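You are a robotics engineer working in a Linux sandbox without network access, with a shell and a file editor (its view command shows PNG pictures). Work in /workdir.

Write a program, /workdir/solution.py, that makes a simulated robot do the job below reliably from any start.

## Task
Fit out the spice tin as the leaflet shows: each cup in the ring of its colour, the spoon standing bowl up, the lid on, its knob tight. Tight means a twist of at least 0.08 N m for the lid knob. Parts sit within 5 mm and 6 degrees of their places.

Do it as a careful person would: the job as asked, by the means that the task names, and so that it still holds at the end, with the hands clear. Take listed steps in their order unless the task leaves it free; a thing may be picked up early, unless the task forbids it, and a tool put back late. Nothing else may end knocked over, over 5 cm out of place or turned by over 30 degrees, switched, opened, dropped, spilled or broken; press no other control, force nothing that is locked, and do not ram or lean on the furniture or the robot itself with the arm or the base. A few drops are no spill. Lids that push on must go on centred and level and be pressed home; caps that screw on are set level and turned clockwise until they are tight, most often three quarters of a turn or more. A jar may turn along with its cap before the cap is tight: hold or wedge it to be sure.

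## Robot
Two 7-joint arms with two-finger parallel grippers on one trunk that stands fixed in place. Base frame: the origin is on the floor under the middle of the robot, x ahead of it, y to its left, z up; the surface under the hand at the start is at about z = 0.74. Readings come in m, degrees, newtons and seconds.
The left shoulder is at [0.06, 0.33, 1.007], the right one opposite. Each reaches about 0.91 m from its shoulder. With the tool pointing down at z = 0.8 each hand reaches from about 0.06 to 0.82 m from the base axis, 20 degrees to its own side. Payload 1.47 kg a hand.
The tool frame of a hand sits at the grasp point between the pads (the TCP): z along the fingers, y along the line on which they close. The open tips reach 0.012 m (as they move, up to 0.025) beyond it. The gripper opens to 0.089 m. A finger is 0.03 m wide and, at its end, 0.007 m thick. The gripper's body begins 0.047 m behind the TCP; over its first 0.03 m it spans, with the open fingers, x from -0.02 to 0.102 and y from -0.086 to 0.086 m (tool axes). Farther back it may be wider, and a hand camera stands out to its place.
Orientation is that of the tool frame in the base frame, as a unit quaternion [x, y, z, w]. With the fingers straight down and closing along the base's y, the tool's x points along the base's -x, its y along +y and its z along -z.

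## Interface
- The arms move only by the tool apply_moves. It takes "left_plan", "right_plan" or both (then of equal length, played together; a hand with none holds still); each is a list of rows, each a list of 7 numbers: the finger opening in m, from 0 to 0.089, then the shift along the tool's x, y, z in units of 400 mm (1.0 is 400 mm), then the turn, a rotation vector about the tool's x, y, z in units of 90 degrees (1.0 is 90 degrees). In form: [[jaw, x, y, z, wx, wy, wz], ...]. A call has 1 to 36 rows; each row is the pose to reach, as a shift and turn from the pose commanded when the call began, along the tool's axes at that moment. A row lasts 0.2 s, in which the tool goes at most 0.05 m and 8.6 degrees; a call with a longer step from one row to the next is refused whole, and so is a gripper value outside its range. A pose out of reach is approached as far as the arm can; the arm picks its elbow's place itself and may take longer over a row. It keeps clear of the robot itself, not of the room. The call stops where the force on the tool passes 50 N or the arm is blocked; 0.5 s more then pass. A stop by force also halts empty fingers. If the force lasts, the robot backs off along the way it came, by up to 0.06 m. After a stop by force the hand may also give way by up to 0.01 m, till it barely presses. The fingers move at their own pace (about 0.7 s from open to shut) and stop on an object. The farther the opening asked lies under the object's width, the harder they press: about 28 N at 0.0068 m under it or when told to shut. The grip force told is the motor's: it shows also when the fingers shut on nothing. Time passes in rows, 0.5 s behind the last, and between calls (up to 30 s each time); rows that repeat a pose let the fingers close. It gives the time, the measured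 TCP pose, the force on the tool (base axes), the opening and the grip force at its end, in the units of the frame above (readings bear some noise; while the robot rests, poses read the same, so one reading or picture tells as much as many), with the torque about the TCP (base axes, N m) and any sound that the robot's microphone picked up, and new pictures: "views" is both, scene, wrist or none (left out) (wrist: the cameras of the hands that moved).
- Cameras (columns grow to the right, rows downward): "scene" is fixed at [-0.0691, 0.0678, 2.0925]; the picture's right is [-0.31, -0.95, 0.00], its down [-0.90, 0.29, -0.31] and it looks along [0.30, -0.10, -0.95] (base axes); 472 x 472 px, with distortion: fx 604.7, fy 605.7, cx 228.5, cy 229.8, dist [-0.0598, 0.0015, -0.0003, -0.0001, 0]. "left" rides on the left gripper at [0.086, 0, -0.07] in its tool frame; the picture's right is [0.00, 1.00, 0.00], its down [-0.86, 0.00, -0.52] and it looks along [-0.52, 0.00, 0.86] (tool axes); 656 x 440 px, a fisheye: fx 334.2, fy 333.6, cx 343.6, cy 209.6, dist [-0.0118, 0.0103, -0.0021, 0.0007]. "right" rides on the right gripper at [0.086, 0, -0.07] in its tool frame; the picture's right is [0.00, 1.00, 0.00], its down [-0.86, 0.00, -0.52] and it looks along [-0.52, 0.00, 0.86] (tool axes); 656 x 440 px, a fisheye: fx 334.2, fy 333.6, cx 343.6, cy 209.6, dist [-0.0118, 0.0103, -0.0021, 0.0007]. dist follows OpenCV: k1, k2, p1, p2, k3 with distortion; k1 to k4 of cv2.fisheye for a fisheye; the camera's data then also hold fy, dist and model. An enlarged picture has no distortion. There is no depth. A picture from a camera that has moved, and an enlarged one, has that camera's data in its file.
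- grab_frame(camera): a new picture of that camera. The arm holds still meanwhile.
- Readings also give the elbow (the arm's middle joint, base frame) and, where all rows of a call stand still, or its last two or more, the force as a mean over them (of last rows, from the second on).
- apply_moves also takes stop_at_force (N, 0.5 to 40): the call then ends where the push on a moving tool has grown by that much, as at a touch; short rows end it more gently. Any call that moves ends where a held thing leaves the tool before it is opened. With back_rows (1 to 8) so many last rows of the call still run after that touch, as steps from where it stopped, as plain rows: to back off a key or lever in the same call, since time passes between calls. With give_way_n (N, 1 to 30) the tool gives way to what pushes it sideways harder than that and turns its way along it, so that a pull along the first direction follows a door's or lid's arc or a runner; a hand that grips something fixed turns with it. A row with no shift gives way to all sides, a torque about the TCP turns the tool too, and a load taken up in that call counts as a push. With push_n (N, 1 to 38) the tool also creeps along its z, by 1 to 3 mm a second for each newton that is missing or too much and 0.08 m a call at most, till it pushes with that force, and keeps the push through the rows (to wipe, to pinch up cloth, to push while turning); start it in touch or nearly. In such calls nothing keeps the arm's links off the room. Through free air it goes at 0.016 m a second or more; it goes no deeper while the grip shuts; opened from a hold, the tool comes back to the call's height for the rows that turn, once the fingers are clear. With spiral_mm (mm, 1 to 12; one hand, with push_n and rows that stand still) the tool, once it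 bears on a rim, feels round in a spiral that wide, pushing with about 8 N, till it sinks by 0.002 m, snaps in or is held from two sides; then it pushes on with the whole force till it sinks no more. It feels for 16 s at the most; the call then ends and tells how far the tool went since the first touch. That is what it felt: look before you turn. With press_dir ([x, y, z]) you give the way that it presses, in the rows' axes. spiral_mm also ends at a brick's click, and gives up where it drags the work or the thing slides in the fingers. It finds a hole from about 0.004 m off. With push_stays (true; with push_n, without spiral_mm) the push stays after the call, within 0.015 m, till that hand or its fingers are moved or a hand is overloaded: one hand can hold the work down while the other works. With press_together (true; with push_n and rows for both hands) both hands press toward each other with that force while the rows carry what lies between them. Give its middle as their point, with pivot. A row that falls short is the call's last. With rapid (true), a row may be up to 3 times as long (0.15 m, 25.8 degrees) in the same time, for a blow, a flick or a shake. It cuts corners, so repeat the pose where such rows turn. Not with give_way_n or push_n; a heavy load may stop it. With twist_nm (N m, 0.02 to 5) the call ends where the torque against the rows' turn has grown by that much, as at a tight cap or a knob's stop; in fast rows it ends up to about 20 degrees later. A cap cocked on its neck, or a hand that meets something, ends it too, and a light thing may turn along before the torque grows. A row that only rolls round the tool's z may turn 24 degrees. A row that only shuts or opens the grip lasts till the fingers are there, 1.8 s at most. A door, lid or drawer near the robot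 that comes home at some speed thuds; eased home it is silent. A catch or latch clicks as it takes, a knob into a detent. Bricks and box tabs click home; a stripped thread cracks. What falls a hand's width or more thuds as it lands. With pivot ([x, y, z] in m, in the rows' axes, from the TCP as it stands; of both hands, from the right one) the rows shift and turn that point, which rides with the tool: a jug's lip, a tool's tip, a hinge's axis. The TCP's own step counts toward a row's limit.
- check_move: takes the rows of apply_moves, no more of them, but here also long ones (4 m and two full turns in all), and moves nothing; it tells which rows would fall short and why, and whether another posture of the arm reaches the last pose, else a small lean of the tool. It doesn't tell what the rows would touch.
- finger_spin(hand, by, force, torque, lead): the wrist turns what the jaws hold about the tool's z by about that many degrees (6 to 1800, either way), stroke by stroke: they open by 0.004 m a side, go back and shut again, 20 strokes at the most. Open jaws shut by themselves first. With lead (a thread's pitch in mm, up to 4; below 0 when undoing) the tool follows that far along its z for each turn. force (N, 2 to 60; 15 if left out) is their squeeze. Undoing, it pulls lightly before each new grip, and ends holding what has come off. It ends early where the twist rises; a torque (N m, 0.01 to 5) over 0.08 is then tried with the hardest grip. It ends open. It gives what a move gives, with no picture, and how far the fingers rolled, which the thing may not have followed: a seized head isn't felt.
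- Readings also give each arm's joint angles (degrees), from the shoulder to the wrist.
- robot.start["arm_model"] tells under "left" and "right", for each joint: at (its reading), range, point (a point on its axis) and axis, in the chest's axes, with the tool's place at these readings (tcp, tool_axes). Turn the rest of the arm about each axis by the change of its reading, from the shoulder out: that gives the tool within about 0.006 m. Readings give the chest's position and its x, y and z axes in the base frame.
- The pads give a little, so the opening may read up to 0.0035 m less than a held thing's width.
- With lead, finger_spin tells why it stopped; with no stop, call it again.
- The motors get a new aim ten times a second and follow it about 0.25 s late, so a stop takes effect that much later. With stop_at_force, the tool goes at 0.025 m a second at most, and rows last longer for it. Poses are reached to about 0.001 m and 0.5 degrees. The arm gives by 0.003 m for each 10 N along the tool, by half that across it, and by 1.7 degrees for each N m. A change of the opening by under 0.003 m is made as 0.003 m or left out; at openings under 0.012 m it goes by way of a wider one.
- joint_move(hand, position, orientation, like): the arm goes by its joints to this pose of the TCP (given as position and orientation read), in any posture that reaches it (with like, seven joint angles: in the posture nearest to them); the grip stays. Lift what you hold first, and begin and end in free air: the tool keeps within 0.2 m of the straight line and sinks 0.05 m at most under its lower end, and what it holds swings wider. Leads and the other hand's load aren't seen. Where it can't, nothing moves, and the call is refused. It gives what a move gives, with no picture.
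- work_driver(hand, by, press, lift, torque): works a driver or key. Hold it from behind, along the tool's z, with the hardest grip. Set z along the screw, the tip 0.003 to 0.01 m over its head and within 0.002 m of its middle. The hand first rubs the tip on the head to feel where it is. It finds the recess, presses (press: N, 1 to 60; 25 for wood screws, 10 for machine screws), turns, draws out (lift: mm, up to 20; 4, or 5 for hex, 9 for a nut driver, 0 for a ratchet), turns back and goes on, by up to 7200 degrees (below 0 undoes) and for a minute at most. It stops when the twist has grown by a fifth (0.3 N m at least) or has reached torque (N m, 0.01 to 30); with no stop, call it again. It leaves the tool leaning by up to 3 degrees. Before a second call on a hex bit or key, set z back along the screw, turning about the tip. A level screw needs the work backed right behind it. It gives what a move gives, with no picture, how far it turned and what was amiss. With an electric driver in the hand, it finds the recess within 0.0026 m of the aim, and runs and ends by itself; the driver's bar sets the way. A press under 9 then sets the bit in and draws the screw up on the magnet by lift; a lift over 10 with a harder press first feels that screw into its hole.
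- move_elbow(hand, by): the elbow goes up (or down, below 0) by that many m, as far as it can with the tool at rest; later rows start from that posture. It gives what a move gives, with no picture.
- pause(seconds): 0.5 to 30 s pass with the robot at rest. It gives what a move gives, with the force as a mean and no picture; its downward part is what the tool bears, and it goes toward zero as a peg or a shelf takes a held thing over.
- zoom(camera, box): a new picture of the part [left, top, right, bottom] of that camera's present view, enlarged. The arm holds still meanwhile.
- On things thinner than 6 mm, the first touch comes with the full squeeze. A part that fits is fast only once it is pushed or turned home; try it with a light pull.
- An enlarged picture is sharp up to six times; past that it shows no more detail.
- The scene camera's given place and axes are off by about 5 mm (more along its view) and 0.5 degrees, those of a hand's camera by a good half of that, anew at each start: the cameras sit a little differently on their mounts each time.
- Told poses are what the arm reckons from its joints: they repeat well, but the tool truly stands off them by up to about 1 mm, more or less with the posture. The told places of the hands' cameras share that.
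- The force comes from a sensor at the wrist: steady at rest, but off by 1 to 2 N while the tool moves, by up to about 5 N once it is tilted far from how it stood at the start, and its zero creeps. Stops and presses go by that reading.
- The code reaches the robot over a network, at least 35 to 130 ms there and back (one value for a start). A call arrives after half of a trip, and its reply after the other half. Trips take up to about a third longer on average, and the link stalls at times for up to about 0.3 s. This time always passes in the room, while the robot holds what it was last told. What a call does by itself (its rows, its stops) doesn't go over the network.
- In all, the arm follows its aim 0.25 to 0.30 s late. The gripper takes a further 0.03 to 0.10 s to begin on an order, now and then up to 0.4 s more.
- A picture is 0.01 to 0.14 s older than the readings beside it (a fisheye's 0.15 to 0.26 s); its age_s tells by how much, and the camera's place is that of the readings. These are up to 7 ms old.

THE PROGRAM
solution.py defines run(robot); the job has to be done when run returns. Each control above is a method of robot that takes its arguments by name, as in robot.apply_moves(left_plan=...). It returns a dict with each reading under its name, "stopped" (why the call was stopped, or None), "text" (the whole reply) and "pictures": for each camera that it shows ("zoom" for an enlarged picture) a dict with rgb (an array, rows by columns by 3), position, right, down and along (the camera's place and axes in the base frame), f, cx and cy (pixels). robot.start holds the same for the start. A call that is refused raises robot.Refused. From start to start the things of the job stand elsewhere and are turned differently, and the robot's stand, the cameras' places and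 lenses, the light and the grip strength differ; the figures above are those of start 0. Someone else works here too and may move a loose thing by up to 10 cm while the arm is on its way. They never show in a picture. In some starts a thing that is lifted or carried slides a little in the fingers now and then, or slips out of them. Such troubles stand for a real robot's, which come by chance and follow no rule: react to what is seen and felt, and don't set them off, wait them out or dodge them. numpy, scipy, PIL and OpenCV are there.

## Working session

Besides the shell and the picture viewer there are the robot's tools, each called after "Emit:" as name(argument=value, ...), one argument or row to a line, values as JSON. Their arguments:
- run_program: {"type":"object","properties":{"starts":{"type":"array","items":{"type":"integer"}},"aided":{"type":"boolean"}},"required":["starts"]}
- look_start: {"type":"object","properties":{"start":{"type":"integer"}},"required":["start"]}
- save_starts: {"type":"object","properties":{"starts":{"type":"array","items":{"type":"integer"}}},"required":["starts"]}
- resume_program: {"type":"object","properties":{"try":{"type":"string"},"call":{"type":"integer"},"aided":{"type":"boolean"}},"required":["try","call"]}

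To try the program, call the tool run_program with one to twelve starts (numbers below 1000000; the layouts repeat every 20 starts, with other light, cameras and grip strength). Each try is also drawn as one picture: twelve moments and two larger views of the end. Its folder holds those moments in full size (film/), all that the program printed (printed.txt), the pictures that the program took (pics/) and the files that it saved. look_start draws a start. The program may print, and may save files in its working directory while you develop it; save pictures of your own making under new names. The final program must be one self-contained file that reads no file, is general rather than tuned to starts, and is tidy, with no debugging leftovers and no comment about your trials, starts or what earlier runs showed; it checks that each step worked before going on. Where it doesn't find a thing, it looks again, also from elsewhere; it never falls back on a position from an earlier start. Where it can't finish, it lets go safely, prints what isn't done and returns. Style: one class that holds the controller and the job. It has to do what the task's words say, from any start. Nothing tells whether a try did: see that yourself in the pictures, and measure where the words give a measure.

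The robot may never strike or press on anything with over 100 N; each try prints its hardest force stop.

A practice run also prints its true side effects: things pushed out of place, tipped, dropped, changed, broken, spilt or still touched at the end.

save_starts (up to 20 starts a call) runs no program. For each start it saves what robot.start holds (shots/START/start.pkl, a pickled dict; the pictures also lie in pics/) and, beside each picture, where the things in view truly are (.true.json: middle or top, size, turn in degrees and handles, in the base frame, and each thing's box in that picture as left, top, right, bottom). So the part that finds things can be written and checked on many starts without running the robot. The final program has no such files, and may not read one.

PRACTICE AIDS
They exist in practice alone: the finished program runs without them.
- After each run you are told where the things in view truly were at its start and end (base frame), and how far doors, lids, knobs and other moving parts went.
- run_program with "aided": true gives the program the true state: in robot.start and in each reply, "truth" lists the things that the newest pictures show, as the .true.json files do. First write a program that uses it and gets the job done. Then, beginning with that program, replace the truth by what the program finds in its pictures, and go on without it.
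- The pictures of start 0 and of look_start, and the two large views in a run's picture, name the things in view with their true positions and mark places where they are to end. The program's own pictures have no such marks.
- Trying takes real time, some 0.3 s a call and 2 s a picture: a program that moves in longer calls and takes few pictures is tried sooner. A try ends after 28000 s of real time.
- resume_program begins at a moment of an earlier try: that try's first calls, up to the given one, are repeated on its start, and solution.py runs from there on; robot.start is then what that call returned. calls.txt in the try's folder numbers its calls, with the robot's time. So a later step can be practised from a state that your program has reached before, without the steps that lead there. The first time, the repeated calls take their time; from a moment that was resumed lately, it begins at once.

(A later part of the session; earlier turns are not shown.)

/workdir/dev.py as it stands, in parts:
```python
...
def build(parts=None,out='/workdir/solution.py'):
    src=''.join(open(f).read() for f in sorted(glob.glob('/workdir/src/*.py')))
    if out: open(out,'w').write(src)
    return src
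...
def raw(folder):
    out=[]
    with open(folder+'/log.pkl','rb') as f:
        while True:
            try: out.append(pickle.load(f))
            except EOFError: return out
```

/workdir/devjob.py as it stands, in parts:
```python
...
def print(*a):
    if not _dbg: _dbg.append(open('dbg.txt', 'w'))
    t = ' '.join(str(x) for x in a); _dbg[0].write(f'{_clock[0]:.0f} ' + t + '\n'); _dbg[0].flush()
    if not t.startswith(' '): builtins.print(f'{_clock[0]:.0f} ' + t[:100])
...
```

```bash
cd /workdir && sed -n 66,100p src/g_job.py; cat src/f_hands.py
```

```text
        self.find(knobs, views)
        holders = [self.things["holder"]] if "holder" in self.things else []
        self.find(holders + self.candidates("holder", HOLDER, views, 15), views)
        if "holder" in self.things and "spoon" not in self.placed:
            self.things["spoon"] = thing_at("spoon", SPOON, self.things["holder"].position)

    def need(self, *names):
        for name in names:
            if name not in self.things:
                raise Trouble(f"{name} is not found")
        return self.things[names[0]]

    def confirm(self, thing, view, free=SLIDES):
        """Fits a thing where it is believed to be."""
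        return self.proven(self.fit(thing, [view], free))

    def follow_frame(self, views):
        """Measures the frame in the tin anew, with the cups that stand in it."""
        cups = [colour for colour in RINGS if colour in self.placed]
        frame = self.things["frame"]
        rims = [circle(0.0242, CUP.height, 32, centre=RINGS[colour][:2], kind=BRIGHT_LINE) for colour in cups]
        filled = part(FRAME.radius, FRAME.height, FRAME.sure, [FRAME.rows, *rims])
        found = self.proven(self.fit(thing_at("frame", filled, frame.position, frame.rotation), views, SLIDES + SPINS))
        frame.position, frame.rotation = found.position, found.rotation
        for colour in cups:
            self.things[colour].position = self.in_frame(RINGS[colour])
        return frame

    def in_frame(self, place):
        return self.things["frame"].position + self.things["frame"].rotation @ place

    def aim_in_frame(self, place, view):
        self.follow_frame([view])
        return self.in_frame(place)


    # ------------------------------------------------------------------ taking and putting

    def strain(self, hand, position, rotation):
        """What a pose costs in stretch, wrist turn and nearness to the robot or the leaflet."""
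        stretch = apart(position, SHOULDER[:2] * [1, SIDE[hand]])
        wrist = abs(wrap(yaw_and_lean(rotation)[0] - self.easy_yaw(hand, position)))
        camera = position + rotation @ [0.102, 0.0, -0.06]
        return (15 * max(0.0, stretch - 0.55) + 200 * max(0.0, stretch - 0.7) + max(0.0, wrist - 110) / 20
                + max(0.0, wrist - 140) + 30 * max(0.0, camera[0] - self.things["tin"].position[0] - 0.1)
                + 20 * max(0.0, 0.19 - camera[0]))

    def crowding(self, name, hold, position, rotation):
        """What it costs that the gripper, open for a thing, comes near to other things in this pose."""
        tip, half = tip_reach(hold.opening), hold.opening / 2
        finger = [(0.015, 0.007, z) for z in np.arange(0, -0.037, -0.007)] + [(0.016, 0.016, -0.036)]
        finger += [(0.008, 0.014, z) for z in np.arange(-0.008, -0.03, -0.007)] + [(0.018, 0.045, -0.052)]
        points = [(x, side * (half + y), tip + z) for side in (-1, 1) for wide, y, z in finger
                  for x in (-wide, 0.0, wide)]
        points += [(x, y, -0.047) for x in (-0.02, 0.04, 0.1) for y in np.linspace(-0.086, 0.086, 7)]
        points += [(-0.05, y, z) for y in (-0.04, 0.0, 0.04) for z in np.arange(-0.08, -0.21, -0.03)]
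        points = position + np.array(points) @ rotation.T
        room = 1.0
        for thing in self.things.values():
            if thing.name != name:
                beside = apart(points, middle_of(thing)) - thing.part.radius
                over = points[:, 2] - middle_of(thing)[2] - thing.part.height / 2
                inside = thing.part is TIN and self.in_tin(position)
                room = min(room, np.maximum(-beside if inside else beside, 2 * over).min())
        return 150 * max(0.0, 0.018 - room) + 2000 * max(0.0, 0.002 - room)

    def grip_place(self, thing, rotation, aside=0.0):
        """The TCP's place for a grip, with the thing that far along the tool's x from the pads' middle.
        Fingers that come from a thing's side reach past its axis, as far as the ground and the tin let them."""
        hold, axis = grip_on(thing, rotation), thing.rotation[:, 2]
        tips = thing.position + hold.tips * axis
        if hold is BY_ENDS:
            tips -= 0.011 * rotation[:, 2]
        elif axis @ rotation[:, 2] > -np.cos(np.radians(FALLEN)):
            depth = -0.002 if self.in_tin(thing.position) else 0.008
            tips = middle_of(thing) + 0.007 * abs(axis @ rotation[:, 0]) * axis + depth * rotation[:, 2]
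            tips[2] = max(tips[2], lowest(thing) + 0.003 + 0.015 * abs(rotation[2, 0]))
        return tips - rotation @ [aside, 0.0, tip_reach(hold.width)]

    @staticmethod
    def grips_on_round(thing):
        """The tool's rotations for a grip on a round part, each with its cost: along its axis or, if it leans,
        pitched against that or by its ends."""
        tilt = tilt_of(thing.rotation)
        for turned in range(0, 360, 15):
            matched = tool_pose(turned, lean_of(thing.rotation[:, 2]) * (tilt > 7))
            ways = [(matched, 0)]
            if tilt > 7:
                pitched = [(matched @ turn([0, 1, 0], pitch), 5 + abs(pitch) / 15) for pitch in range(-20, 151, 10)]
                ways += [(rotation, cost) for rotation, cost in pitched if abs(rotation[2, 1]) < 0.25]
            if thing.part is CUP and tilt > 45:
                ends = [matched @ turn([1, 0, 0], side) for side in (-90, 90)]
                ways += [(rotation, 14 + tilt_of(-rotation) / 15) for rotation in ends]
            yield from ((turned, rotation, cost) for rotation, cost in ways if tilt_of(-rotation) < 34)

    def option(self, hand, thing, rotation, cost=0.0, aside=0.0, **more):
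        """A grip with its cost, which grows if the tin would hide the knob or if the like has failed before."""
        position, hold = self.grip_place(thing, rotation, aside), grip_on(thing, rotation)
        cost += self.strain(hand, position, rotation) + self.crowding(thing.name, hold, position, rotation)
        if thing.part is KNOB and not self.in_tin(position):
            cost += 8 * self.in_tin(position + 0.055 * rotation[:, 0])
        cost += 10 * sum(np.linalg.norm(position - place) < 0.02 and angle_between(rotation, turned) < 12
                         for place, turned in self.blocked)
        return SimpleNamespace(cost=cost, hand=hand, position=position, rotation=rotation, aside=aside, hold=hold,
                               **more)

    def choose(self, options):
        """The cheapest of the options (with cost, hand, position, rotation) that its arm can get to."""
        for hand in SIDE:
            if self.winding(hand) > 90 and not self.held:
                self.park(hand)
        failed = []
        options = sorted(options, key=lambda option: option.cost)
        for option in options:
            if len(failed) > 40 or option.cost > options[0].cost + 40:
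                break
            if any(option.hand == other.hand and angle_between(option.rotation, other.rotation) < 45
                   and option.rotation[:, 2] @ other.rotation[:, 2] > 0.995 for other in failed):
                continue
            self.park(OTHER[option.hand])
            way = self.path(option.hand, option.position - 0.06 * option.rotation[:, 2], option.rotation, 0.045)
            rows = self.rows(option.hand, way[2::3] + [way[-1], (option.position, option.rotation)])
            if "fall short" not in self.robot.check_move(**{option.hand + "_plan": rows})["text"]:
                return option
            failed.append(option)
        raise Trouble("no arm gets to it")

    @staticmethod
    def proven(found):
        if found.score < found.part.sure or found.seen < 0.12:
            raise Trouble(f"{found.name} is not where it should be")
        return found

    def look_at(self, name, hand):
        """Finds a thing that stands free anew, near where it was last seen."""
        view = self.picture(hand)
        thing = self.proven(self.fit_standing(self.things[name], [view]))
        if thing.part is CUP:
            misfits = self.band_misfits(thing, [view])
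            if misfits[list(RINGS).index(name)] > misfits.min() + 3:
                raise Trouble("another cup stands in its place")
        return thing

    def approach(self, name, way, blind):
        """Brings the open fingers round a thing; unless blind, it looks again at each stage of the way down.
        Round a fallen thing the fingers go as far as its neighbours let them."""
        hand, hold, thing = way.hand, way.hold, self.things[name]
        back, planned, fallen = -way.rotation[:, 2], thing.rotation, tilt_of(thing.rotation) > FALLEN
        above = way.position + back * (self.cruise(hand) - way.position[2]) / back[2]
        self.travel(hand, above, way.rotation, hold.opening, 0.004)
        for stage in range(5):
            if not blind and not fallen:
                thing = self.things[name] = self.look_at(name, hand)
            rotation = thing.rotation @ planned.T @ way.rotation if thing.part is FRAME else way.rotation
            place = self.grip_place(thing, rotation, way.aside)
            off = (place - self.pose(hand)[0]) @ rotation
            if np.linalg.norm(off[:2]) < 0.002 and abs(off[2]) < 0.003:
                return
            if stage == 0 or np.linalg.norm(off[:2]) > 0.004:
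                over = thing.part.height - hold.tips + 0.015 + 0.025 * (1 - back @ thing.rotation[:, 2])
                self.reach(hand, place + over * back, rotation, step=0.005, stop_at_force=8)
            elif not self.go(hand, place, rotation, step=0.005, rest=2, stop_at_force=4):
                if fallen and (self.pose(hand)[0] - place) @ back < 0.022:
                    return
                raise Trouble("the fingers met something")
        raise Trouble("it doesn't stay in its place")

    def take(self, name, way, blind=False):
        """Grips a thing and lifts it. A grip that fails on a fallen thing is noted, so that another is tried."""
        hand = way.hand
        try:
            self.approach(name, way, blind)
            self.pinch(hand, way.hold)
        except Trouble:
            if tilt_of(self.things[name].rotation) > FALLEN:
                self.blocked.append((way.position, way.rotation))
            raise
        thing, (position, rotation) = self.things[name], self.pose(hand)
        offset = (thing.position - position) @ rotation
        offset[1] = -way.hold.tips * thing.rotation[:, 2] @ rotation[:, 1]
        self.held = SimpleNamespace(name=name, hand=hand, hold=way.hold, gap=self.gap(hand), offset=offset,
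                                    rotation=rotation.T @ thing.rotation, origin=SimpleNamespace(**vars(thing)))
        self.reach(hand, position + 0.025 * UP - way.aside * rotation[:, 0] * (name == "knob"), slack=0.004,
                   step=0.008, rest=0)
        self.check_grip()
        self.rise(hand, self.cruise(hand) + overhang(thing))
        self.check_grip()

    def pinch(self, hand, hold):
        self.fingers(hand, hold.squeeze)
        if abs(self.gap(hand) - hold.width) > (0.0035 if hold.squeeze else 0.0025):
            raise Trouble("the fingers didn't shut on it")

    def holding(self):
        return self.held is not None and self.gap(self.held.hand) > self.held.gap - 0.002

    def check_grip(self):
        if not self.holding():
            raise Trouble("it has slipped out of the fingers")

    def look_in_hand(self, view):
        """Measures how the thing in hand sits in the fingers, between which it may have slid down."""
        thing = self.things[self.held.name]
        free = {"frame": TIPS + SPINS, "knob": RISES}.get(thing.name, TIPS)
        kept, *slid = [self.fit(thing_at(thing.name, thing.part, thing.position - way * UP, thing.rotation), [view],
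                                free) for way in (0.0, 0.004, 0.008)]
        found = best_of(slid) if best_of(slid).score > kept.score + 0.03 else kept
        if found.score > thing.part.sure:
            position, rotation = self.pose(self.held.hand)
            self.held.offset, self.held.rotation = (found.position - position) @ rotation, rotation.T @ found.rotation
            self.things[thing.name] = found

    def tool_for(self, foot, yaw):
        """The tool's pose, at about this yaw, that holds the thing in hand as upright as it can over a place."""
        lean = -lean_of(tool_pose(yaw) @ self.held.rotation[:, 2]) * (self.held.hold is not BY_ENDS)
        rotation = tool_pose(yaw, unit(lean) * min(np.linalg.norm(lean), MOST_LEAN))
        return foot - rotation @ self.held.offset, rotation

    def lower(self, foot, yaw):
        """Lowers the thing in hand onto a place till it touches; tells how far over that place it stopped."""
        hand = self.held.hand
        position, rotation = self.tool_for(foot, yaw)
        self.reach(hand, [*position[:2], self.pose(hand)[0][2]], rotation, slack=0.001, step=0.015)
        for force in (3, 5):
            self.go(hand, position - 0.004 * UP, rotation, step=0.005, stop_at_force=force)
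            self.check_grip()
            short = self.pose(hand)[0][2] - position[2]
            if short < 0.002:
                break
        return short

    def bring(self, foot, yaw, aim, play=0.0):
        """Carries the thing in hand to a place, aims anew there and lowers it in; tries again if it meets an edge."""
        hand, name = self.held.hand, self.held.name
        for nudge in NUDGES:
            position, rotation = self.tool_for(foot, yaw)
            self.travel(hand, [*position[:2], self.cruise(hand)], rotation)
            self.check_grip()
            view = self.picture(hand)
            if name != "spoon":
                self.look_in_hand(view)
            if name == "frame":
                yaw = yaw_and_lean(self.pose(hand)[1])[0] - bearing(self.things[name].rotation[:, 0])
            foot = aim(view)
            end = foot + tool_pose(yaw) @ nudge + SPOON_DROP * (name == "spoon") * UP
            if self.lower(end, yaw) < max(play, self.held.hold.play):
                return foot
            self.rise(hand, self.cruise(hand), step=0.015)
        raise Trouble("it doesn't go down into its place")

    def release(self, hand, hold):
        self.held = None
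        self.fingers(hand, hold.release)
        self.rise(hand, self.pose(hand)[0][2] + 0.025, step=0.01)

    def free_spot(self, name):
        """A bare place on the board, among the things that stand on it, where both arms get to."""
        spots = TABLE_GRID[::5, ::5, :2].reshape(-1, 2)
        spots = spots[self.board.find_simplex(spots) >= 0]
        thing, tin = self.things[name], self.things["tin"].position
        room = np.min([apart(spots, other.position) - other.part.radius - thing.part.radius
                       for other in self.things.values() if other is not thing], axis=0)
        stretch = np.max([apart(spots, SHOULDER[:2] * [1, side]) for side in (-1, 1)], axis=0)
        cost = (20 * np.maximum(0.045 - room, 0) + 200 * np.maximum(0.01 - room, 0) + 4 * np.maximum(stretch - 0.62, 0)
                + 2 * np.maximum(0.33 - spots[:, 0], 0) + np.maximum(spots[:, 0] - tin[0], 0)
                + 0.3 * apart(spots, self.held.origin.position))
        return np.r_[spots[cost.argmin()], BOARD]

    def set_down(self, foot):
        """Puts the thing in hand down at a place, standing if the grip on it allows that."""
        name, hand, hold = self.held.name, self.held.hand, self.held.hold
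        self.rise(hand, self.cruise(hand))
        poses = [(yaw, *self.tool_for(foot, yaw)) for yaw in ((-90, 90) if name == "spoon" else range(0, 360, 15))]
        way = self.choose([SimpleNamespace(
            hand=hand, yaw=yaw, position=position, rotation=rotation,
            cost=self.strain(hand, position, rotation) + self.strain(hand, position - 0.25 * rotation[:, 2], rotation)
            + self.crowding(name, hold, position + 0.02 * UP * (hold is BY_ENDS), rotation))
            for yaw, position, rotation in poses])
        self.bring(foot, way.yaw, lambda _: foot, 0.0 if name == "spoon" else 0.03)
        self.release(hand, hold)
        thing = self.things[name]
        if tilt_of(thing.rotation) < 50:
            self.things[name] = thing_at(name, thing.part, [*thing.position[:2], BOARD],
                                         turn(UP, bearing(thing.rotation[:, 0])))

    def let_go(self):
        """Frees both hands: what is still held goes back to where it stood, or to a bare place if it leant there."""
        if self.holding() and self.held.name == "spoon":
            self.set_down(self.things["holder"].position)
        elif self.holding():
            origin = self.held.origin
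            upright = tilt_of(origin.rotation) < 3 and abs(origin.position[2] - BOARD) < 0.004
            self.set_down(origin.position if upright else self.free_spot(origin.name))
        self.held = None
        for hand in SIDE:
            if self.state[hand + "_gripper_force"] > 5:
                self.fingers(hand, self.gap(hand) + 0.008)
            self.rise(hand, self.cruise(hand))
```

```bash
cd /workdir && cat src/d_fit.py; cat t47.py; cat dev.py | head -60
```

```text
    # ------------------------------------------------------------------ finding parts

    def in_tin(self, position):
        return "tin" in self.things and apart(position, self.things["tin"].position) < TIN.radius

    def hidden(self, view, points, shown):
        """Which points the gripper, the tin or a cup hides from a view."""
        hidden = self.sample(view.clear, self.project(view, points)) < 255
        rays = (view.position - points) / np.maximum(view.position[2] - points[:, 2:], 1e-3)
        for name, thing in self.things.items():
            if name == shown or (thing.part is not CUP and thing.part is not TIN):
                continue
            low, high = (points + rays * np.maximum(thing.position[2] + z - points[:, 2:], 0)
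                         for z in (0.0, thing.part.height))
            way = (high - low)[:, :2]
            share = np.clip(((thing.position - low)[:, :2] * way).sum(1) / ((way * way).sum(1) + 1e-12), 0, 1)
            behind = apart(low + share[:, None] * (high - low), thing.position) < thing.part.radius + 0.001
            if thing.part is TIN:
                behind &= np.maximum(apart(low, thing.position), apart(high, thing.position)) > TIN.radius - 0.002
            hidden |= behind & (points[:, 2] < thing.position[2] + thing.part.height - 0.003)
        return hidden

    def with_shell(self, view, thing, rows):
        """The outline of a thing's convex shell in even steps, and those of its other rows that the shell leaves."""
        shell = thing.part.shell
        pixels, others = (self.project(view, thing.position + points @ thing.rotation.T).astype(np.float32)
                          for points in (shell, rows[:, :3]))
        hull = cv2.convexHull(pixels, returnPoints=False).ravel()
        hull = np.r_[hull, hull[0]]
        along = np.r_[0, np.cumsum(np.linalg.norm(np.diff(pixels[hull], axis=0), axis=1))]
        steps = np.linspace(0, along[-1], 49)
        corners = np.transpose([np.interp(steps, along, axis) for axis in shell[hull].T])
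        sides = np.diff(corners, axis=0)
        left = [cv2.pointPolygonTest(pixels[hull], pixel.tolist(), False) < 0 for pixel in others]
        return np.r_[rows[left], np.c_[corners[1:] - sides / 2, unit(sides), np.zeros((48, 3)), [EDGE] * 48]]

    def outline(self, view, thing):
        """The points of a thing's outline that a view shows, with their tangents and kinds."""
        eye = (view.position - thing.position) @ thing.rotation
        rows = thing.part.rows
        facing = (unit(eye - rows[:, :3]) * rows[:, 6:9]).sum(1)
        rows = [rows[facing > 0.2]]
        for radius, bottom, top in thing.part.walls:
            if np.hypot(*eye[:2]) > 2 * radius:
                for side in (-1, 1):
                    out = heading(bearing(eye) + side * np.degrees(np.arccos(radius / np.hypot(*eye[:2]))))
                    rows += [np.r_[radius * out + z * UP, UP, out, EDGE][None] for z in np.arange(bottom, top, 0.003)]
        rows = np.vstack(rows) if thing.part.shell is None else self.with_shell(view, thing, np.vstack(rows))
        points, tangents = thing.position + rows[:, :3] @ thing.rotation.T, rows[:, 3:6] @ thing.rotation.T
        seen = ~self.hidden(view, points, thing.name) if len(rows) else []
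        return points[seen], tangents[seen], rows[seen, 9].astype(int)

    def fit(self, guess, views, free=SLIDES, reaches=WIDE):
        """Shifts and turns a thing till its outline lies on the views' edges; scores the match from 0 to 1."""
        thing = SimpleNamespace(**vars(guess))
        for reach in reaches:
            pivot = thing.position + thing.rotation[:, 2] * thing.part.pivot
            slopes, offs, weights = [], [], []
            for view in views:
                points, tangents, kinds = self.outline(view, thing)
                if len(points) > 5:
                    pixels, normals = self.image_normals(view, points, tangents)
                    found, weight = self.snap_to_edges(view, pixels, normals, reach, kinds)
                    moves = [np.tile(axis, (len(points), 1)) for axis in LEVEL]
                    moves += [np.cross(axis, points - pivot) for axis in LEVEL]
                    moved = self.project(view, points + 1e-5 * np.array(moves)[free])
                    slopes.append(((moved - pixels) * normals).sum(2).T / 1e-5 / view.scale)
                    offs.append(((found - pixels) * normals).sum(1) / view.scale)
                    weights.append(weight)
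            if not slopes:
                break
            slopes, offs, weights = map(np.concatenate, (slopes, offs, weights))
            stiffness, step = np.diag(np.array([4e4] * 3 + [30.0] * 3)[free]), np.zeros(6)
            for spread in np.geomspace(reach, max(0.4, reach / 5), 6):
                trust = weights / (1 + ((offs - slopes @ step[free]) / spread) ** 2) ** 2
                step[free] = np.linalg.solve(slopes.T * trust @ slopes + stiffness, slopes.T * trust @ offs)
            change = Rotation.from_rotvec(step[3:]).as_matrix()
            thing.position = pivot + step[:3] + change @ (thing.position - pivot)
            thing.rotation = change @ thing.rotation
        floor = BOARD + IN_TIN if self.in_tin(thing.position) else TABLE
        thing.score, thing.seen = self.match(thing, views) if lowest(thing) > floor - 0.006 else (0.0, 0.0)
        return thing

    def match(self, thing, views):
        """The share of a thing's shown outline that lies on edges, and how many outlines' worth is shown."""
        hits, shown = 0.0, 0
        for view in views:
            points, tangents, kinds = self.outline(view, thing)
            if len(points) > 5:
                pixels, normals = self.image_normals(view, points, tangents)
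                found, weight = self.snap_to_edges(view, pixels, normals, 2.0, kinds)
                doubled = np.c_[normals[:, 0] ** 2 - normals[:, 1] ** 2, 2 * normals.prod(axis=1)]
                along = (unit(self.sample(view.edges, pixels)) * doubled).sum(1) > 0.75
                near = np.linalg.norm(found - pixels, axis=1) < view.scale
                hits, shown = hits + (np.minimum(2 * weight, 1) * near * along).sum(), shown + len(points)
        return hits / (shown + 10), shown / len(thing.part.rows)

    def ring_map(self, views, radii, points):
        """For each point of a flat grid, how well the views show circles of these radii round it."""
        cell = np.linalg.norm(points[1, 0] - points[0, 0])
        size = int(max(radii) / cell) + 3
        dy, dx = np.meshgrid(*[np.arange(-size, size + 1.0)] * 2)
        ring = sum(np.exp(-0.5 * (np.hypot(dx, dy) - radius / cell) ** 2 / 0.5) for radius in radii)
        ring, angle = ring / ring.sum(), 2 * np.arctan2(dx, dy)
        edges, seen = 0.0, 0.0
        for view in views:
            pixels = self.project(view, points)
            clear = (self.sample(view.clear, pixels) == 255) * np.clip(
                1.4 - apart(points, view.position) / (view.position[2] - points[..., 2]), 0, 1).astype(np.float32)
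            edges = edges + self.edge_field(self.sample(view.image, pixels)) * clear[..., None]
            seen = seen + clear
        hits = sum(cv2.filter2D(edges[..., k], -1, ring * wave(angle), borderType=cv2.BORDER_CONSTANT)
                   for k, wave in enumerate((np.cos, np.sin)))
        return hits / (cv2.filter2D(seen, -1, ring, borderType=cv2.BORDER_CONSTANT) + 0.4)

    @staticmethod
    def peaks(scores, count, spacing=9):
        cells = np.argwhere((scores == maximum_filter(scores, spacing)) & (scores > 0.05))
        return [tuple(cell) for cell in cells[np.argsort(-scores[tuple(cells.T)])[:count]]]

    def hue(self, thing, rows, views):
        """The colour of a thing's surface at these points, or NaN where no view shows them."""
        points, facing = thing.position + rows[:, :3] @ thing.rotation.T, rows[:, 6:9] @ thing.rotation.T
        colours = []
        for view in views:
            seen = ~self.hidden(view, points, thing.name) & ((unit(view.position - points) * facing).sum(1) > 0.25)
            if seen.sum() > 5:
                colours.append(np.median(self.sample(view.rgb, self.project(view, points[seen])), axis=0))
        red, green, blue = np.log(np.median(colours, axis=0) + 8) if colours else [np.nan] * 3
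        return np.array([red - green, green - blue, max(red, green, blue)])

    def band_misfits(self, cup, views):
        """How far a cup's band lies from each of the seven colours; a fallen cup's is lit from above like a ring."""
        hue = self.hue(cup, np.vstack([circle(0.0248, z, 36, WALL) for z in (0.024, 0.028, 0.032)]), views)
        hues = [BAND_HUES, (BAND_HUES + RING_HUES) / 2, RING_HUES][:3 if tilt_of(cup.rotation) > FALLEN else 1]
        return np.nan_to_num(np.linalg.norm((hue - np.array(hues)) / HUE_SPREAD, axis=2).min(axis=0), nan=6.0)

    def vacant(self, scores, radius, spare=()):
        """Blanks a map of the table where known things, but for those spared, leave no room for this radius."""
        for name, thing in self.things.items():
            if name not in spare:
                scores[apart(TABLE_GRID, thing.position) < 0.9 * thing.part.radius + 0.8 * radius] = 0
        return scores

    def candidates(self, name, shape, views, count, foot=BOARD, spare=()):
        """The places at which a part with its foot at this height is most likely to stand."""
        radii, height = shape.mark
        scores = self.vacant(self.ring_map(views, radii, TABLE_GRID + (foot + height) * UP), shape.radius, spare)
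        return [thing_at(name, shape, TABLE_GRID[cell] + foot * UP) for cell in self.peaks(scores, count)]

    def find(self, guesses, views, free=SLIDES):
        """Notes the guess that fits best, if it fits well enough."""
        found = best_of(self.fit(guess, views, free, NEAR) for guess in guesses)
        if found and found.score > found.part.sure:
            self.things[found.name] = found

    def fit_standing(self, thing, views):
        """Fits a thing as standing flat on the board, unless it fits much better raised, sunk or leaning."""
        top = thing.position + thing.part.height * thing.rotation[:, 2]
        flat = thing_at(thing.name, thing.part, [*top[:2], BOARD], turn(UP, bearing(thing.rotation[:, 0])))
        spins = SPINS if thing.part is FRAME else []
        flat, loose = self.fit(flat, views, SLIDES + spins), self.fit(thing, views, TIPS + spins)
        return loose if loose.score > flat.score + 0.1 else flat

    def fit_cup(self, guess, views):
        """Fits a cup that stands upright or leans, as one does that stands on the board's edge."""
        cup = self.fit(guess, views, TIPS)
        rim = guess.position + (CUP.height - 0.004) * UP
        leans = [turn(heading(direction), 18) for direction in range(0, 360, 90)] if cup.score < 0.62 else []
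        return best_of([cup] + [self.fit(thing_at(guess.name, CUP, rim - CUP.height * lean[:, 2], lean), views, TIPS)
                                for lean in leans])

    def upright_cups(self, views, count):
        """The cups that stand on the board or in the tin and, if those are too few, on the table."""
        cups, fits = [], []
        spare = ["tin", "frame"] if "frame" in self.placed else []
        for foot in (BOARD, TABLE):
            clear = [cup for cup in cups if cup.score > 0.56]
            if len(clear) < count:
                guesses = self.candidates("cup", CUP, views, count + 3, foot, spare)
                fits += [self.fit_cup(guess, views) for guess in guesses
                         if all(apart(cup.position, guess.position) > 0.02 for cup in clear)]
                cups = []
                for cup in ranked(fits):
                    if cup.score > 0.42 and all(apart(cup.position, other.position) > 0.035 for other in cups):
                        cups.append(cup)
        return cups

    def find_cups(self, views, colours):
        """Tells the cups apart by their bands; one that is in the tin can only be the first that is due."""
        cups = self.upright_cups(views, len(colours))
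        columns = [list(RINGS).index(colour) for colour in colours]
        costs = np.full((len(cups) + len(colours), len(colours)), 75.0)
        for row, cup in enumerate(cups):
            misfits = self.band_misfits(cup, views)[columns]
            if self.in_tin(cup.position):
                misfits[0] = 0.0
            costs[row] = misfits ** 2 + 100 * (misfits > 5.5) + 200 * (1 - cup.score) ** 2
        for row, column in zip(*linear_sum_assignment(costs)):
            if row < len(cups):
                cups[row].name = colours[column]
                self.things[colours[column]] = cups[row]

    def fit_fallen(self, name, shape, middles, postures, views):
        """The best fits of a part that lies round one of these points in about one of these postures."""
        top = middles.mean(axis=0) + shape.radius * UP
        shown = [view for view in views if not self.hidden(view, top[None], name)[0]]
        near = sorted(shown, key=lambda view: np.linalg.norm(view.position - top))[:3]
        rough = [self.fit(thing_at(name, shape, middle - shape.height / 2 * posture[:, 2], posture), near,
                          TIPS + SPINS, (8, 5, 3)) for middle in middles for posture in postures]
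        return [self.fit(thing, views, TIPS + SPINS) for thing in ranked(rough)[:4]]

    def find_fallen(self, name, shape, views):
        """Seeks a cup or the knob in any posture, on the table, in the tin or on top of other things."""
        self.things.pop(name, None)
        fits = []
        for height, count, spare in ((1.4 * shape.radius, 10, ["tin", "frame"]), (0.075, 3, self.things)):
            scores = self.ring_map(views, shape.radius * np.array([0.88, 1.0, 1.12]),
                                   TABLE_GRID + (BOARD + height) * UP)
            scores[TABLE_GRID[..., 0] > self.things["tin"].position[0] + 0.14] = 0
            for cell in self.peaks(self.vacant(scores, shape.radius, spare), count, 15):
                middle = TABLE_GRID[cell] + (BOARD + height - 0.005 * (not self.in_tin(TABLE_GRID[cell]))) * UP
                fits += self.fit_fallen(name, shape, middle[None], POSTURES, views)
        for thing in ranked(fits)[:4]:
            either_way = [thing.rotation, thing.rotation @ UPSIDE_DOWN]
            fits += self.fit_fallen(name, shape, middle_of(thing) + AROUND @ thing.rotation.T, either_way, views)
        for thing in fits:
            if shape is CUP:
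                thing.score -= 0.04 * self.band_misfits(thing, views)[list(RINGS).index(name)]
        found = best_of(thing for thing in fits if all(
            np.linalg.norm(middle_of(thing) - middle_of(other)) > 0.025
            for other in self.things.values() if other.part is CUP))
        if found and found.score > 0.28:
            self.things[name] = found

    def likeliest_on(self, name, shape, views, grid, origin, rotation=LEVEL):
        """Where and how turned the frame or the lid is most likely to lie on a plane through a point."""
        feet, (radii, height) = origin + grid @ rotation.T, shape.mark
        rings = self.ring_map(views, radii, feet + height * rotation[:, 2])
        centres = np.array(list(RINGS.values()) if shape is FRAME else [np.zeros(3)]) / apart(*grid[:2, 0])
        guesses = []
        for yaw in range(0, 60 if shape is FRAME else 1, 3):
            shifts = np.round(centres @ turn(UP, yaw).T).astype(int)
            scores = sum(np.roll(rings, -shift[:2], (0, 1)) for shift in shifts)
            scores = self.vacant(scores, 0.08, ["tin"]) if grid is TABLE_GRID else scores
            guesses.append(thing_at(name, shape, feet.reshape(-1, 3)[scores.argmax()], rotation @ turn(UP, yaw)))
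            guesses[-1].score = scores.max()
        return best_of(guesses)

    def find_frame(self, guess, views):
        """Fits the seven rings, then finds by their colours which way round the frame lies."""
        frame = self.fit(guess, views, TIPS + SPINS)

        def misfit(turned):
            hues = [self.hue(turned, circle(0.0286, 0.016, 24, centre=ring[:2]), views) for ring in RINGS.values()]
            return np.nansum(((hues - RING_HUES) / HUE_SPREAD) ** 2)

        turns = [thing_at("frame", FRAME, frame.position, frame.rotation @ turn(UP, 60 * k)) for k in range(6)]
        self.find([min(turns, key=misfit)], views, TIPS + SPINS)

    def find_perched(self, name, shape, views):
        """Seeks the frame or the lid where it rests on the tin's rim, level or leaning."""
        rim = self.things["tin"].position + ON_RIM[name] * UP
        near = sorted(views, key=lambda view: apart(view.position + 0.08 * view.axes[:, 2], rim))[:4]
        guesses = ranked(self.likeliest_on(name, shape, near, RIM_GRID, rim + TIN.radius * heading(side),
                                           turn(UP, side) @ turn([0, 1, 0], tilt))
                         for side in range(0, 360, 15) for tilt in range(-42, 43, 6))
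        found = best_of(self.fit(guess, views, TIPS + SPINS, (14, 10, *WIDE)) for guess in guesses[:30])
        if shape is FRAME:
            self.find_frame(found, views)
        else:
            self.find([found], views, TIPS)
"""verifies aided runs from the last logged truth of each part"""
from dev import *
exec(build(out=None))
KEY=dict(yellow='turmeric', orange='masala', white='salt', red='chilli', brown='clove', black='peppercorn', green='cardamom')
for run in sorted(sum([glob.glob(f'runs/{r}_*') for r in sys.argv[1:]],[])):
    T={};F=0
    for n,k,o in raw(run):
        if isinstance(o,dict):
            T.update({t['name']:t for t in o.get('truth',[])})
            F=max([F]+[np.linalg.norm(o[h+'_ft_force']) for h in SIDE if h+'_ft_force' in o])
    tin=np.array(T['spice tin']['centre']); fr=T['cup frame']; f=np.array(fr['centre']); R=turn(UP,fr['yaw']+90)
    goal={KEY[c]+' cup':np.r_[(tin+RINGS[c])[:2],.774] for c in RINGS}
    goal.update({'cup frame':np.r_[tin[:2],.76],'spice spoon':np.r_[(tin+SOCKET)[:2],.78],'spice tin lid':np.r_[tin[:2],.813],'lid knob':np.r_[tin[:2],.829]})
    err={n:np.linalg.norm(np.array(T[n]['centre'])-g)*1000 for n,g in goal.items()}; w=max(err,key=err.get)
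    rel=max(np.linalg.norm((np.array(T[KEY[c]+' cup']['centre'])-f-R@RINGS[c])[:2]) for c in RINGS)*1000
    tight=[l.split()[-2:] for l in open(run+'/dbg.txt') if '   tight' in l]
    print(run[-3:],f'worst {w} {err[w]:.1f} frame {err["cup frame"]:.1f} cups-in-frame {rel:.1f} tilt {max(T[n]["tilt"] for n in goal)} yaw {fr["yaw"]+90:.0f} F {F:.0f} tight {tight}')
import sys,pickle,json,glob,time,numpy as np,cv2
np.set_printoptions(precision=2,suppress=True,linewidth=220)
def build(parts=None,out='/workdir/solution.py'):
    src=''.join(open(f).read() for f in sorted(glob.glob('/workdir/src/*.py')))
    if out: open(out,'w').write(src)
    return src
def save(f,im): cv2.imwrite(f,np.clip(im,0,255).astype('u1')[:,:,::-1])
def truth(s):
    T={}
    for c in ['scene','left','right']:
        for t in json.load(open(f'/workdir/shots/{s}/pics/000_{c}.true.json'))['things']: T[t['name']]=t
    return T
class Fake:
    class Refused(Exception): pass
    def __init__(s,start): s.start=start
def start(s): return pickle.load(open(f'/workdir/shots/{s}/start.pkl','rb'))

def load_log(folder):
    out=[]
    with open(folder+'/log.pkl','rb') as f:
        while True:
            try: n,k,o=pickle.load(f)
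            except EOFError: break
            if isinstance(o,dict) and o.get('pictures'):
                for p in o['pictures'].values(): p['rgb']=cv2.imdecode(p['rgb'],1)
            out.append((n,k,o))
    return out

def views_of(folder,Job,calibrate=True,which=None):
    """job with calibrated mounts, and all views of a log (with .truth, .index)"""
    log=load_log(folder); views=[]
    if 'left' not in log[0][2].get('pictures',{}) or 'right' not in log[0][2]['pictures']: log[0][2]['pictures']={**log[2][2]['pictures'],**log[3][2]['pictures']}
    j=Job(Fake(log[0][2]))
    for i,(n,k,o) in enumerate(log):
        if not isinstance(o,dict): continue
        if n!='check_move': j.state.update(o)
        for c,p in (o.get('pictures') or {}).items():
            h=k.get('camera',c)
            if h=='scene' or (which and not which(i)): continue
            v=j.make_view(h,p); v.truth={t['name']:t for t in o.get('truth',[])}; v.index=i; views.append(v)
    if calibrate:
        for h in('left','right'):
            vs=[v for v in views if v.hand==h and v.gap>0.088 and v.fisheye][:6]
            if vs: j.calibrate(vs)
        for v in views: j.place_camera(v)
    return j,views
def sheet(ims,cols,f,scale=1.0):
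    ims=[cv2.resize(np.clip(i,0,255).astype('u1'),None,fx=scale,fy=scale,interpolation=cv2.INTER_AREA if scale<1 else cv2.INTER_CUBIC) for i in ims]
    H=max(i.shape[0] for i in ims); W=max(i.shape[1] for i in ims); rows=-(-len(ims)//cols)
    out=np.zeros((rows*H,cols*W,3),'u1')
    for k,i in enumerate(ims):
        if i.ndim==2: i=np.dstack([i]*3)
        out[k//cols*H:k//cols*H+i.shape[0],k%cols*W:k%cols*W+i.shape[1]]=i
    save(f,out)

def view_of_pkl(j,f,hand):
    from scipy.spatial.transform import Rotation
    o=pickle.load(open(f,'rb')); p=list(o['pictures'].values())[0]
    if hand+'_position' in o: j.state.update(o)
    else:
```

```bash
cd /workdir && sed -n 56,66p src/g_job.py | head -5; grep -n "def sits" -A6 src/*.py; cat src/e_motion.py; cat > t48.py <<'EOF'
"""frame offset to the tin through the run"""
from dev import *
exec(build(out=None))
for run in sorted(sum([glob.glob(f'runs/{r}_*') for r in sys.argv[1:]],[])):
    T={};hist=[]
    for i,(n,k,o) in enumerate(raw(run)):
        if isinstance(o,dict) and o.get('truth'):
            t={t['name']:t for t in o['truth']}
            if 'cup frame' in t and 'spice tin' in t:
                d=(np.array(t['cup frame']['centre'])-t['spice tin']['centre'])*1000
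                if np.hypot(*d[:2])<12:
                    e=(round(d[0]),round(d[1]),round(t['cup frame']['centre'][2]*1000),t['cup frame']['yaw'])
                    if not hist or hist[-1][1]!=e: hist.append((round(o['clock']),e))
    print(run[-3:],hist[:9], '...', hist[-1])
EOF
python3 t48.py 049 044
```

```text
            self.follow_frame(views)

    def find_loose_parts(self, views):
        if "frame" not in self.placed:
            self.find_frame(self.likeliest_on("frame", FRAME, views, TABLE_GRID, BOARD * UP), views)
src/g_job.py:102:    def sits(thing, foot):
src/g_job.py-103-        """Whether a thing stands upright at its place."""
src/g_job.py-104-        return apart(thing.position, foot) < 0.0045 and abs(thing.position[2] - foot[2]) < 0.005 \
src/g_job.py-105-            and tilt_of(thing.rotation) < (6 if thing.part is CUP else 2.5)
src/g_job.py-106-
src/g_job.py-107-    def lid_is_on(self):
src/g_job.py-108-        """Whether the lid lies level at the height that it has when it is pressed home."""

    # ------------------------------------------------------------------ motion

    def call(self, control, **arguments):
        reply = getattr(self.robot, control)(**arguments)
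        self.state.update(reply)
        if self.held:
            position, rotation = self.pose(self.held.hand)
            thing = self.things[self.held.name]
            thing.position, thing.rotation = position + rotation @ self.held.offset, rotation @ self.held.rotation
        return reply

    def picture(self, hand, around=None, radius=0.03):
        """A new view from a hand, enlarged round a point if one is given."""
        if around is None:
            return self.make_view(hand, self.robot.grab_frame(camera=hand)["pictures"][hand])
        whole = self.make_view(hand, self.robot.start["pictures"][hand])
        half = max(55.0, whole.focal[0] * radius / np.linalg.norm(around - whole.position))
        middle = self.project(whole, around).clip(half, np.array(whole.rgb.shape[1::-1]) - half - 1)
        box = [int(edge) for edge in (*(middle - half), *(middle + half))]
        return self.make_view(hand, self.robot.zoom(camera=hand, box=box)["pictures"]["zoom"])

    @staticmethod
    def easy_yaw(hand, position):
        """The yaw at which the wrist stands in the middle of its range."""
        return bearing(position - SHOULDER * [1, SIDE[hand], 1]) + 180.0 * SIDE[hand]

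    def path(self, hand, position, rotation, step):
        """Poses on the straight way to a goal, the wrist turning the way that its range allows."""
        here, now = self.pose(hand)
        (yaw0, lean0), (yaw1, lean1) = yaw_and_lean(now), yaw_and_lean(rotation)
        near0 = self.easy_yaw(hand, here) + SIDE[hand] * self.state[hand + "_joint angles"][6]
        near1 = self.easy_yaw(hand, position)
        yaw0, yaw1 = near0 + wrap(yaw0 - near0), near1 + wrap(yaw1 - near1)
        if abs(wrap(yaw1 - yaw0)) < 15:
            yaw1 = yaw0 + wrap(yaw1 - yaw0)
        angle = abs(yaw1 - yaw0) + np.degrees(np.linalg.norm(lean1 - lean0))
        count = int(np.ceil(max(np.linalg.norm(position - here) / step, angle / 8.0, 1)))
        strides = [1.0] * count
        if step > 0.02 and count > 2:
            strides = [0.25, 0.5, 0.75, *strides[3:], 0.75, 0.5, 0.25]
        return [(here + t * (position - here), tool_pose(yaw0 + t * (yaw1 - yaw0), lean0 + t * (lean1 - lean0)))
                for t in np.cumsum(strides) / sum(strides)]

    def rows(self, hand, poses):
        """Poses as the rows of a plan, whose turn may grow past half a circle."""
        here, now = self.pose(hand)
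        rows, turned = [], np.zeros(3)
        for position, rotation in poses:
            short = Rotation.from_matrix(now.T @ rotation).as_rotvec(degrees=True)
            turned = short - 360 * unit(short) * (unit(short) @ (short - turned) > 180)
            rows.append([self.jaw[hand], *((position - here) @ now / 0.4).tolist(), *(turned / 90).tolist()])
        return rows

    def go(self, hand, position, rotation=None, jaw=None, step=0.045, rest=1, **options):
        """Moves straight to a pose; False if the move was stopped on the way."""
        position = np.array(position, float)
        rotation = self.pose(hand)[1] if rotation is None else rotation
        if jaw is not None:
            self.jaw[hand] = float(min(jaw, OPEN))
        poses = self.path(hand, position, rotation, step)
        while poses:
            count = 20 if len(poses) > 22 else len(poses)
            leg, poses = poses[:count], poses[count:]
            rows = self.rows(hand, leg + leg[-1:] * (0 if poses else rest))
            if self.call("apply_moves", **{hand + "_plan": rows}, **options)["stopped"]:
                return False
            if poses:
                poses = self.path(hand, position, rotation, step)
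        return True

    def reach(self, hand, position, rotation=None, jaw=None, slack=0.002, **options):
        """Moves straight to a pose and makes sure that the hand is there."""
        rotation = self.pose(hand)[1] if rotation is None else rotation
        for _ in range(3):
            if not self.go(hand, position, rotation, jaw, **options):
                raise Trouble(f"the {hand} arm was stopped: {self.state['stopped']}")
            here, now = self.pose(hand)
            if np.linalg.norm(here - position) < slack and angle_between(now, rotation) < 1.0 + 300 * slack:
                return
        if np.linalg.norm(here - position) > 2 * slack or angle_between(now, rotation) > 3.0 + 300 * slack:
            raise Trouble(f"the {hand} arm fell short")

    def cruise(self, hand):
        """The height at which the hand and what it holds pass over everything on the board."""
        if not self.held or self.held.hand != hand:
            tops = [middle_of(thing)[2] + thing.part.height / 2 + overhang(thing) for thing in self.things.values()]
            return max([BOARD + (0.085 if "spoon" in self.placed else 0.065), *tops]) + 0.045
        hang = self.held.offset[2] + 0.025 * (1 + self.held.rotation[2, 2])
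        return BOARD + (0.097 if "lid" in self.placed else 0.08) + hang

    def rise(self, hand, height, step=0.03):
        here = self.pose(hand)[0]
        if here[2] < height - 0.004:
            self.reach(hand, [*here[:2], height], slack=0.01, step=step, rest=0)

    def travel(self, hand, position, rotation, jaw=None, slack=0.002):
        """Goes to a pose over the tops of all things, with the other hand out of the way."""
        self.park(OTHER[hand])
        step = 0.035 if self.held else 0.045
        if apart(self.pose(hand)[0], position) > 0.015 or angle_between(self.pose(hand)[1], rotation) > 10:
            self.rise(hand, self.cruise(hand))
            if position[2] < self.cruise(hand) - 0.004:
                self.reach(hand, [*position[:2], self.cruise(hand)], rotation, jaw, 0.01, step=step, rest=0)
        self.reach(hand, position, rotation, jaw, slack, step=step, rest=2)

    def parked(self, hand):
        return np.linalg.norm(self.pose(hand)[0] - PARKING * [1, SIDE[hand], 1]) < 0.05

    def winding(self, hand):
        """How far the arm has swung its elbow round from the easy posture on its ways."""
        return abs(self.state[hand + "_joint angles"][0] - EASY_POSTURE[0])

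    def park(self, hand):
        """Takes an empty hand aside and unwinds its arm there."""
        place = PARKING * [1, SIDE[hand], 1]
        rotation = tool_pose(self.easy_yaw(hand, place) - 100 * SIDE[hand])
        if not self.parked(hand):
            self.rise(hand, self.cruise(hand))
            self.reach(hand, place, rotation, OPEN, 0.02, rest=0)
            if self.winding(hand) > 25:
                self.call("joint_move", hand=hand, position=place.tolist(), like=EASY_POSTURE,
                          orientation=Rotation.from_matrix(rotation).as_quat().tolist())

    def fingers(self, hand, jaw):
        self.jaw[hand] = float(min(jaw, OPEN))
        self.call("apply_moves", **{hand + "_plan": [[self.jaw[hand]] + [0.0] * 6] * 3})

    def roll(self, hand, degrees, count, rest=0, **options):
        """Turns the tool about its own axis, clockwise as seen from above; False if that was stopped."""
        rows = [[self.jaw[hand], 0.0, 0.0, 0.0, 0.0, 0.0, degrees * k / count / 90] for k in range(1, count + 1)]
        return not self.call("apply_moves", **{hand + "_plan": rows + rows[-1:] * rest}, **options)["stopped"]
247 [(76, (0, 2, 836, -90.0)), (78, (0, 0, 836, -90.0)), (82, (0, 1, 760, -90.0)), (114, (1, 1, 760, -90.0)), (247, (2, 0, 760, -90.0)), (300, (2, 1, 760, -89.0)), (424, (1, 1, 760, -89.0)), (446, (1, 0, 760, -89.0)), (451, (2, 0, 760, -89.0))] ... (451, (2, 0, 760, -89.0))Traceback (most recent call last):
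  File "/workdir/t48.py", line 13, in <module>
    if not hist or hist[-1][1]!=e: hist.append((round(o['clock']),e))
                                                      ~^^^^^^^^^
KeyError: 'clock'
```

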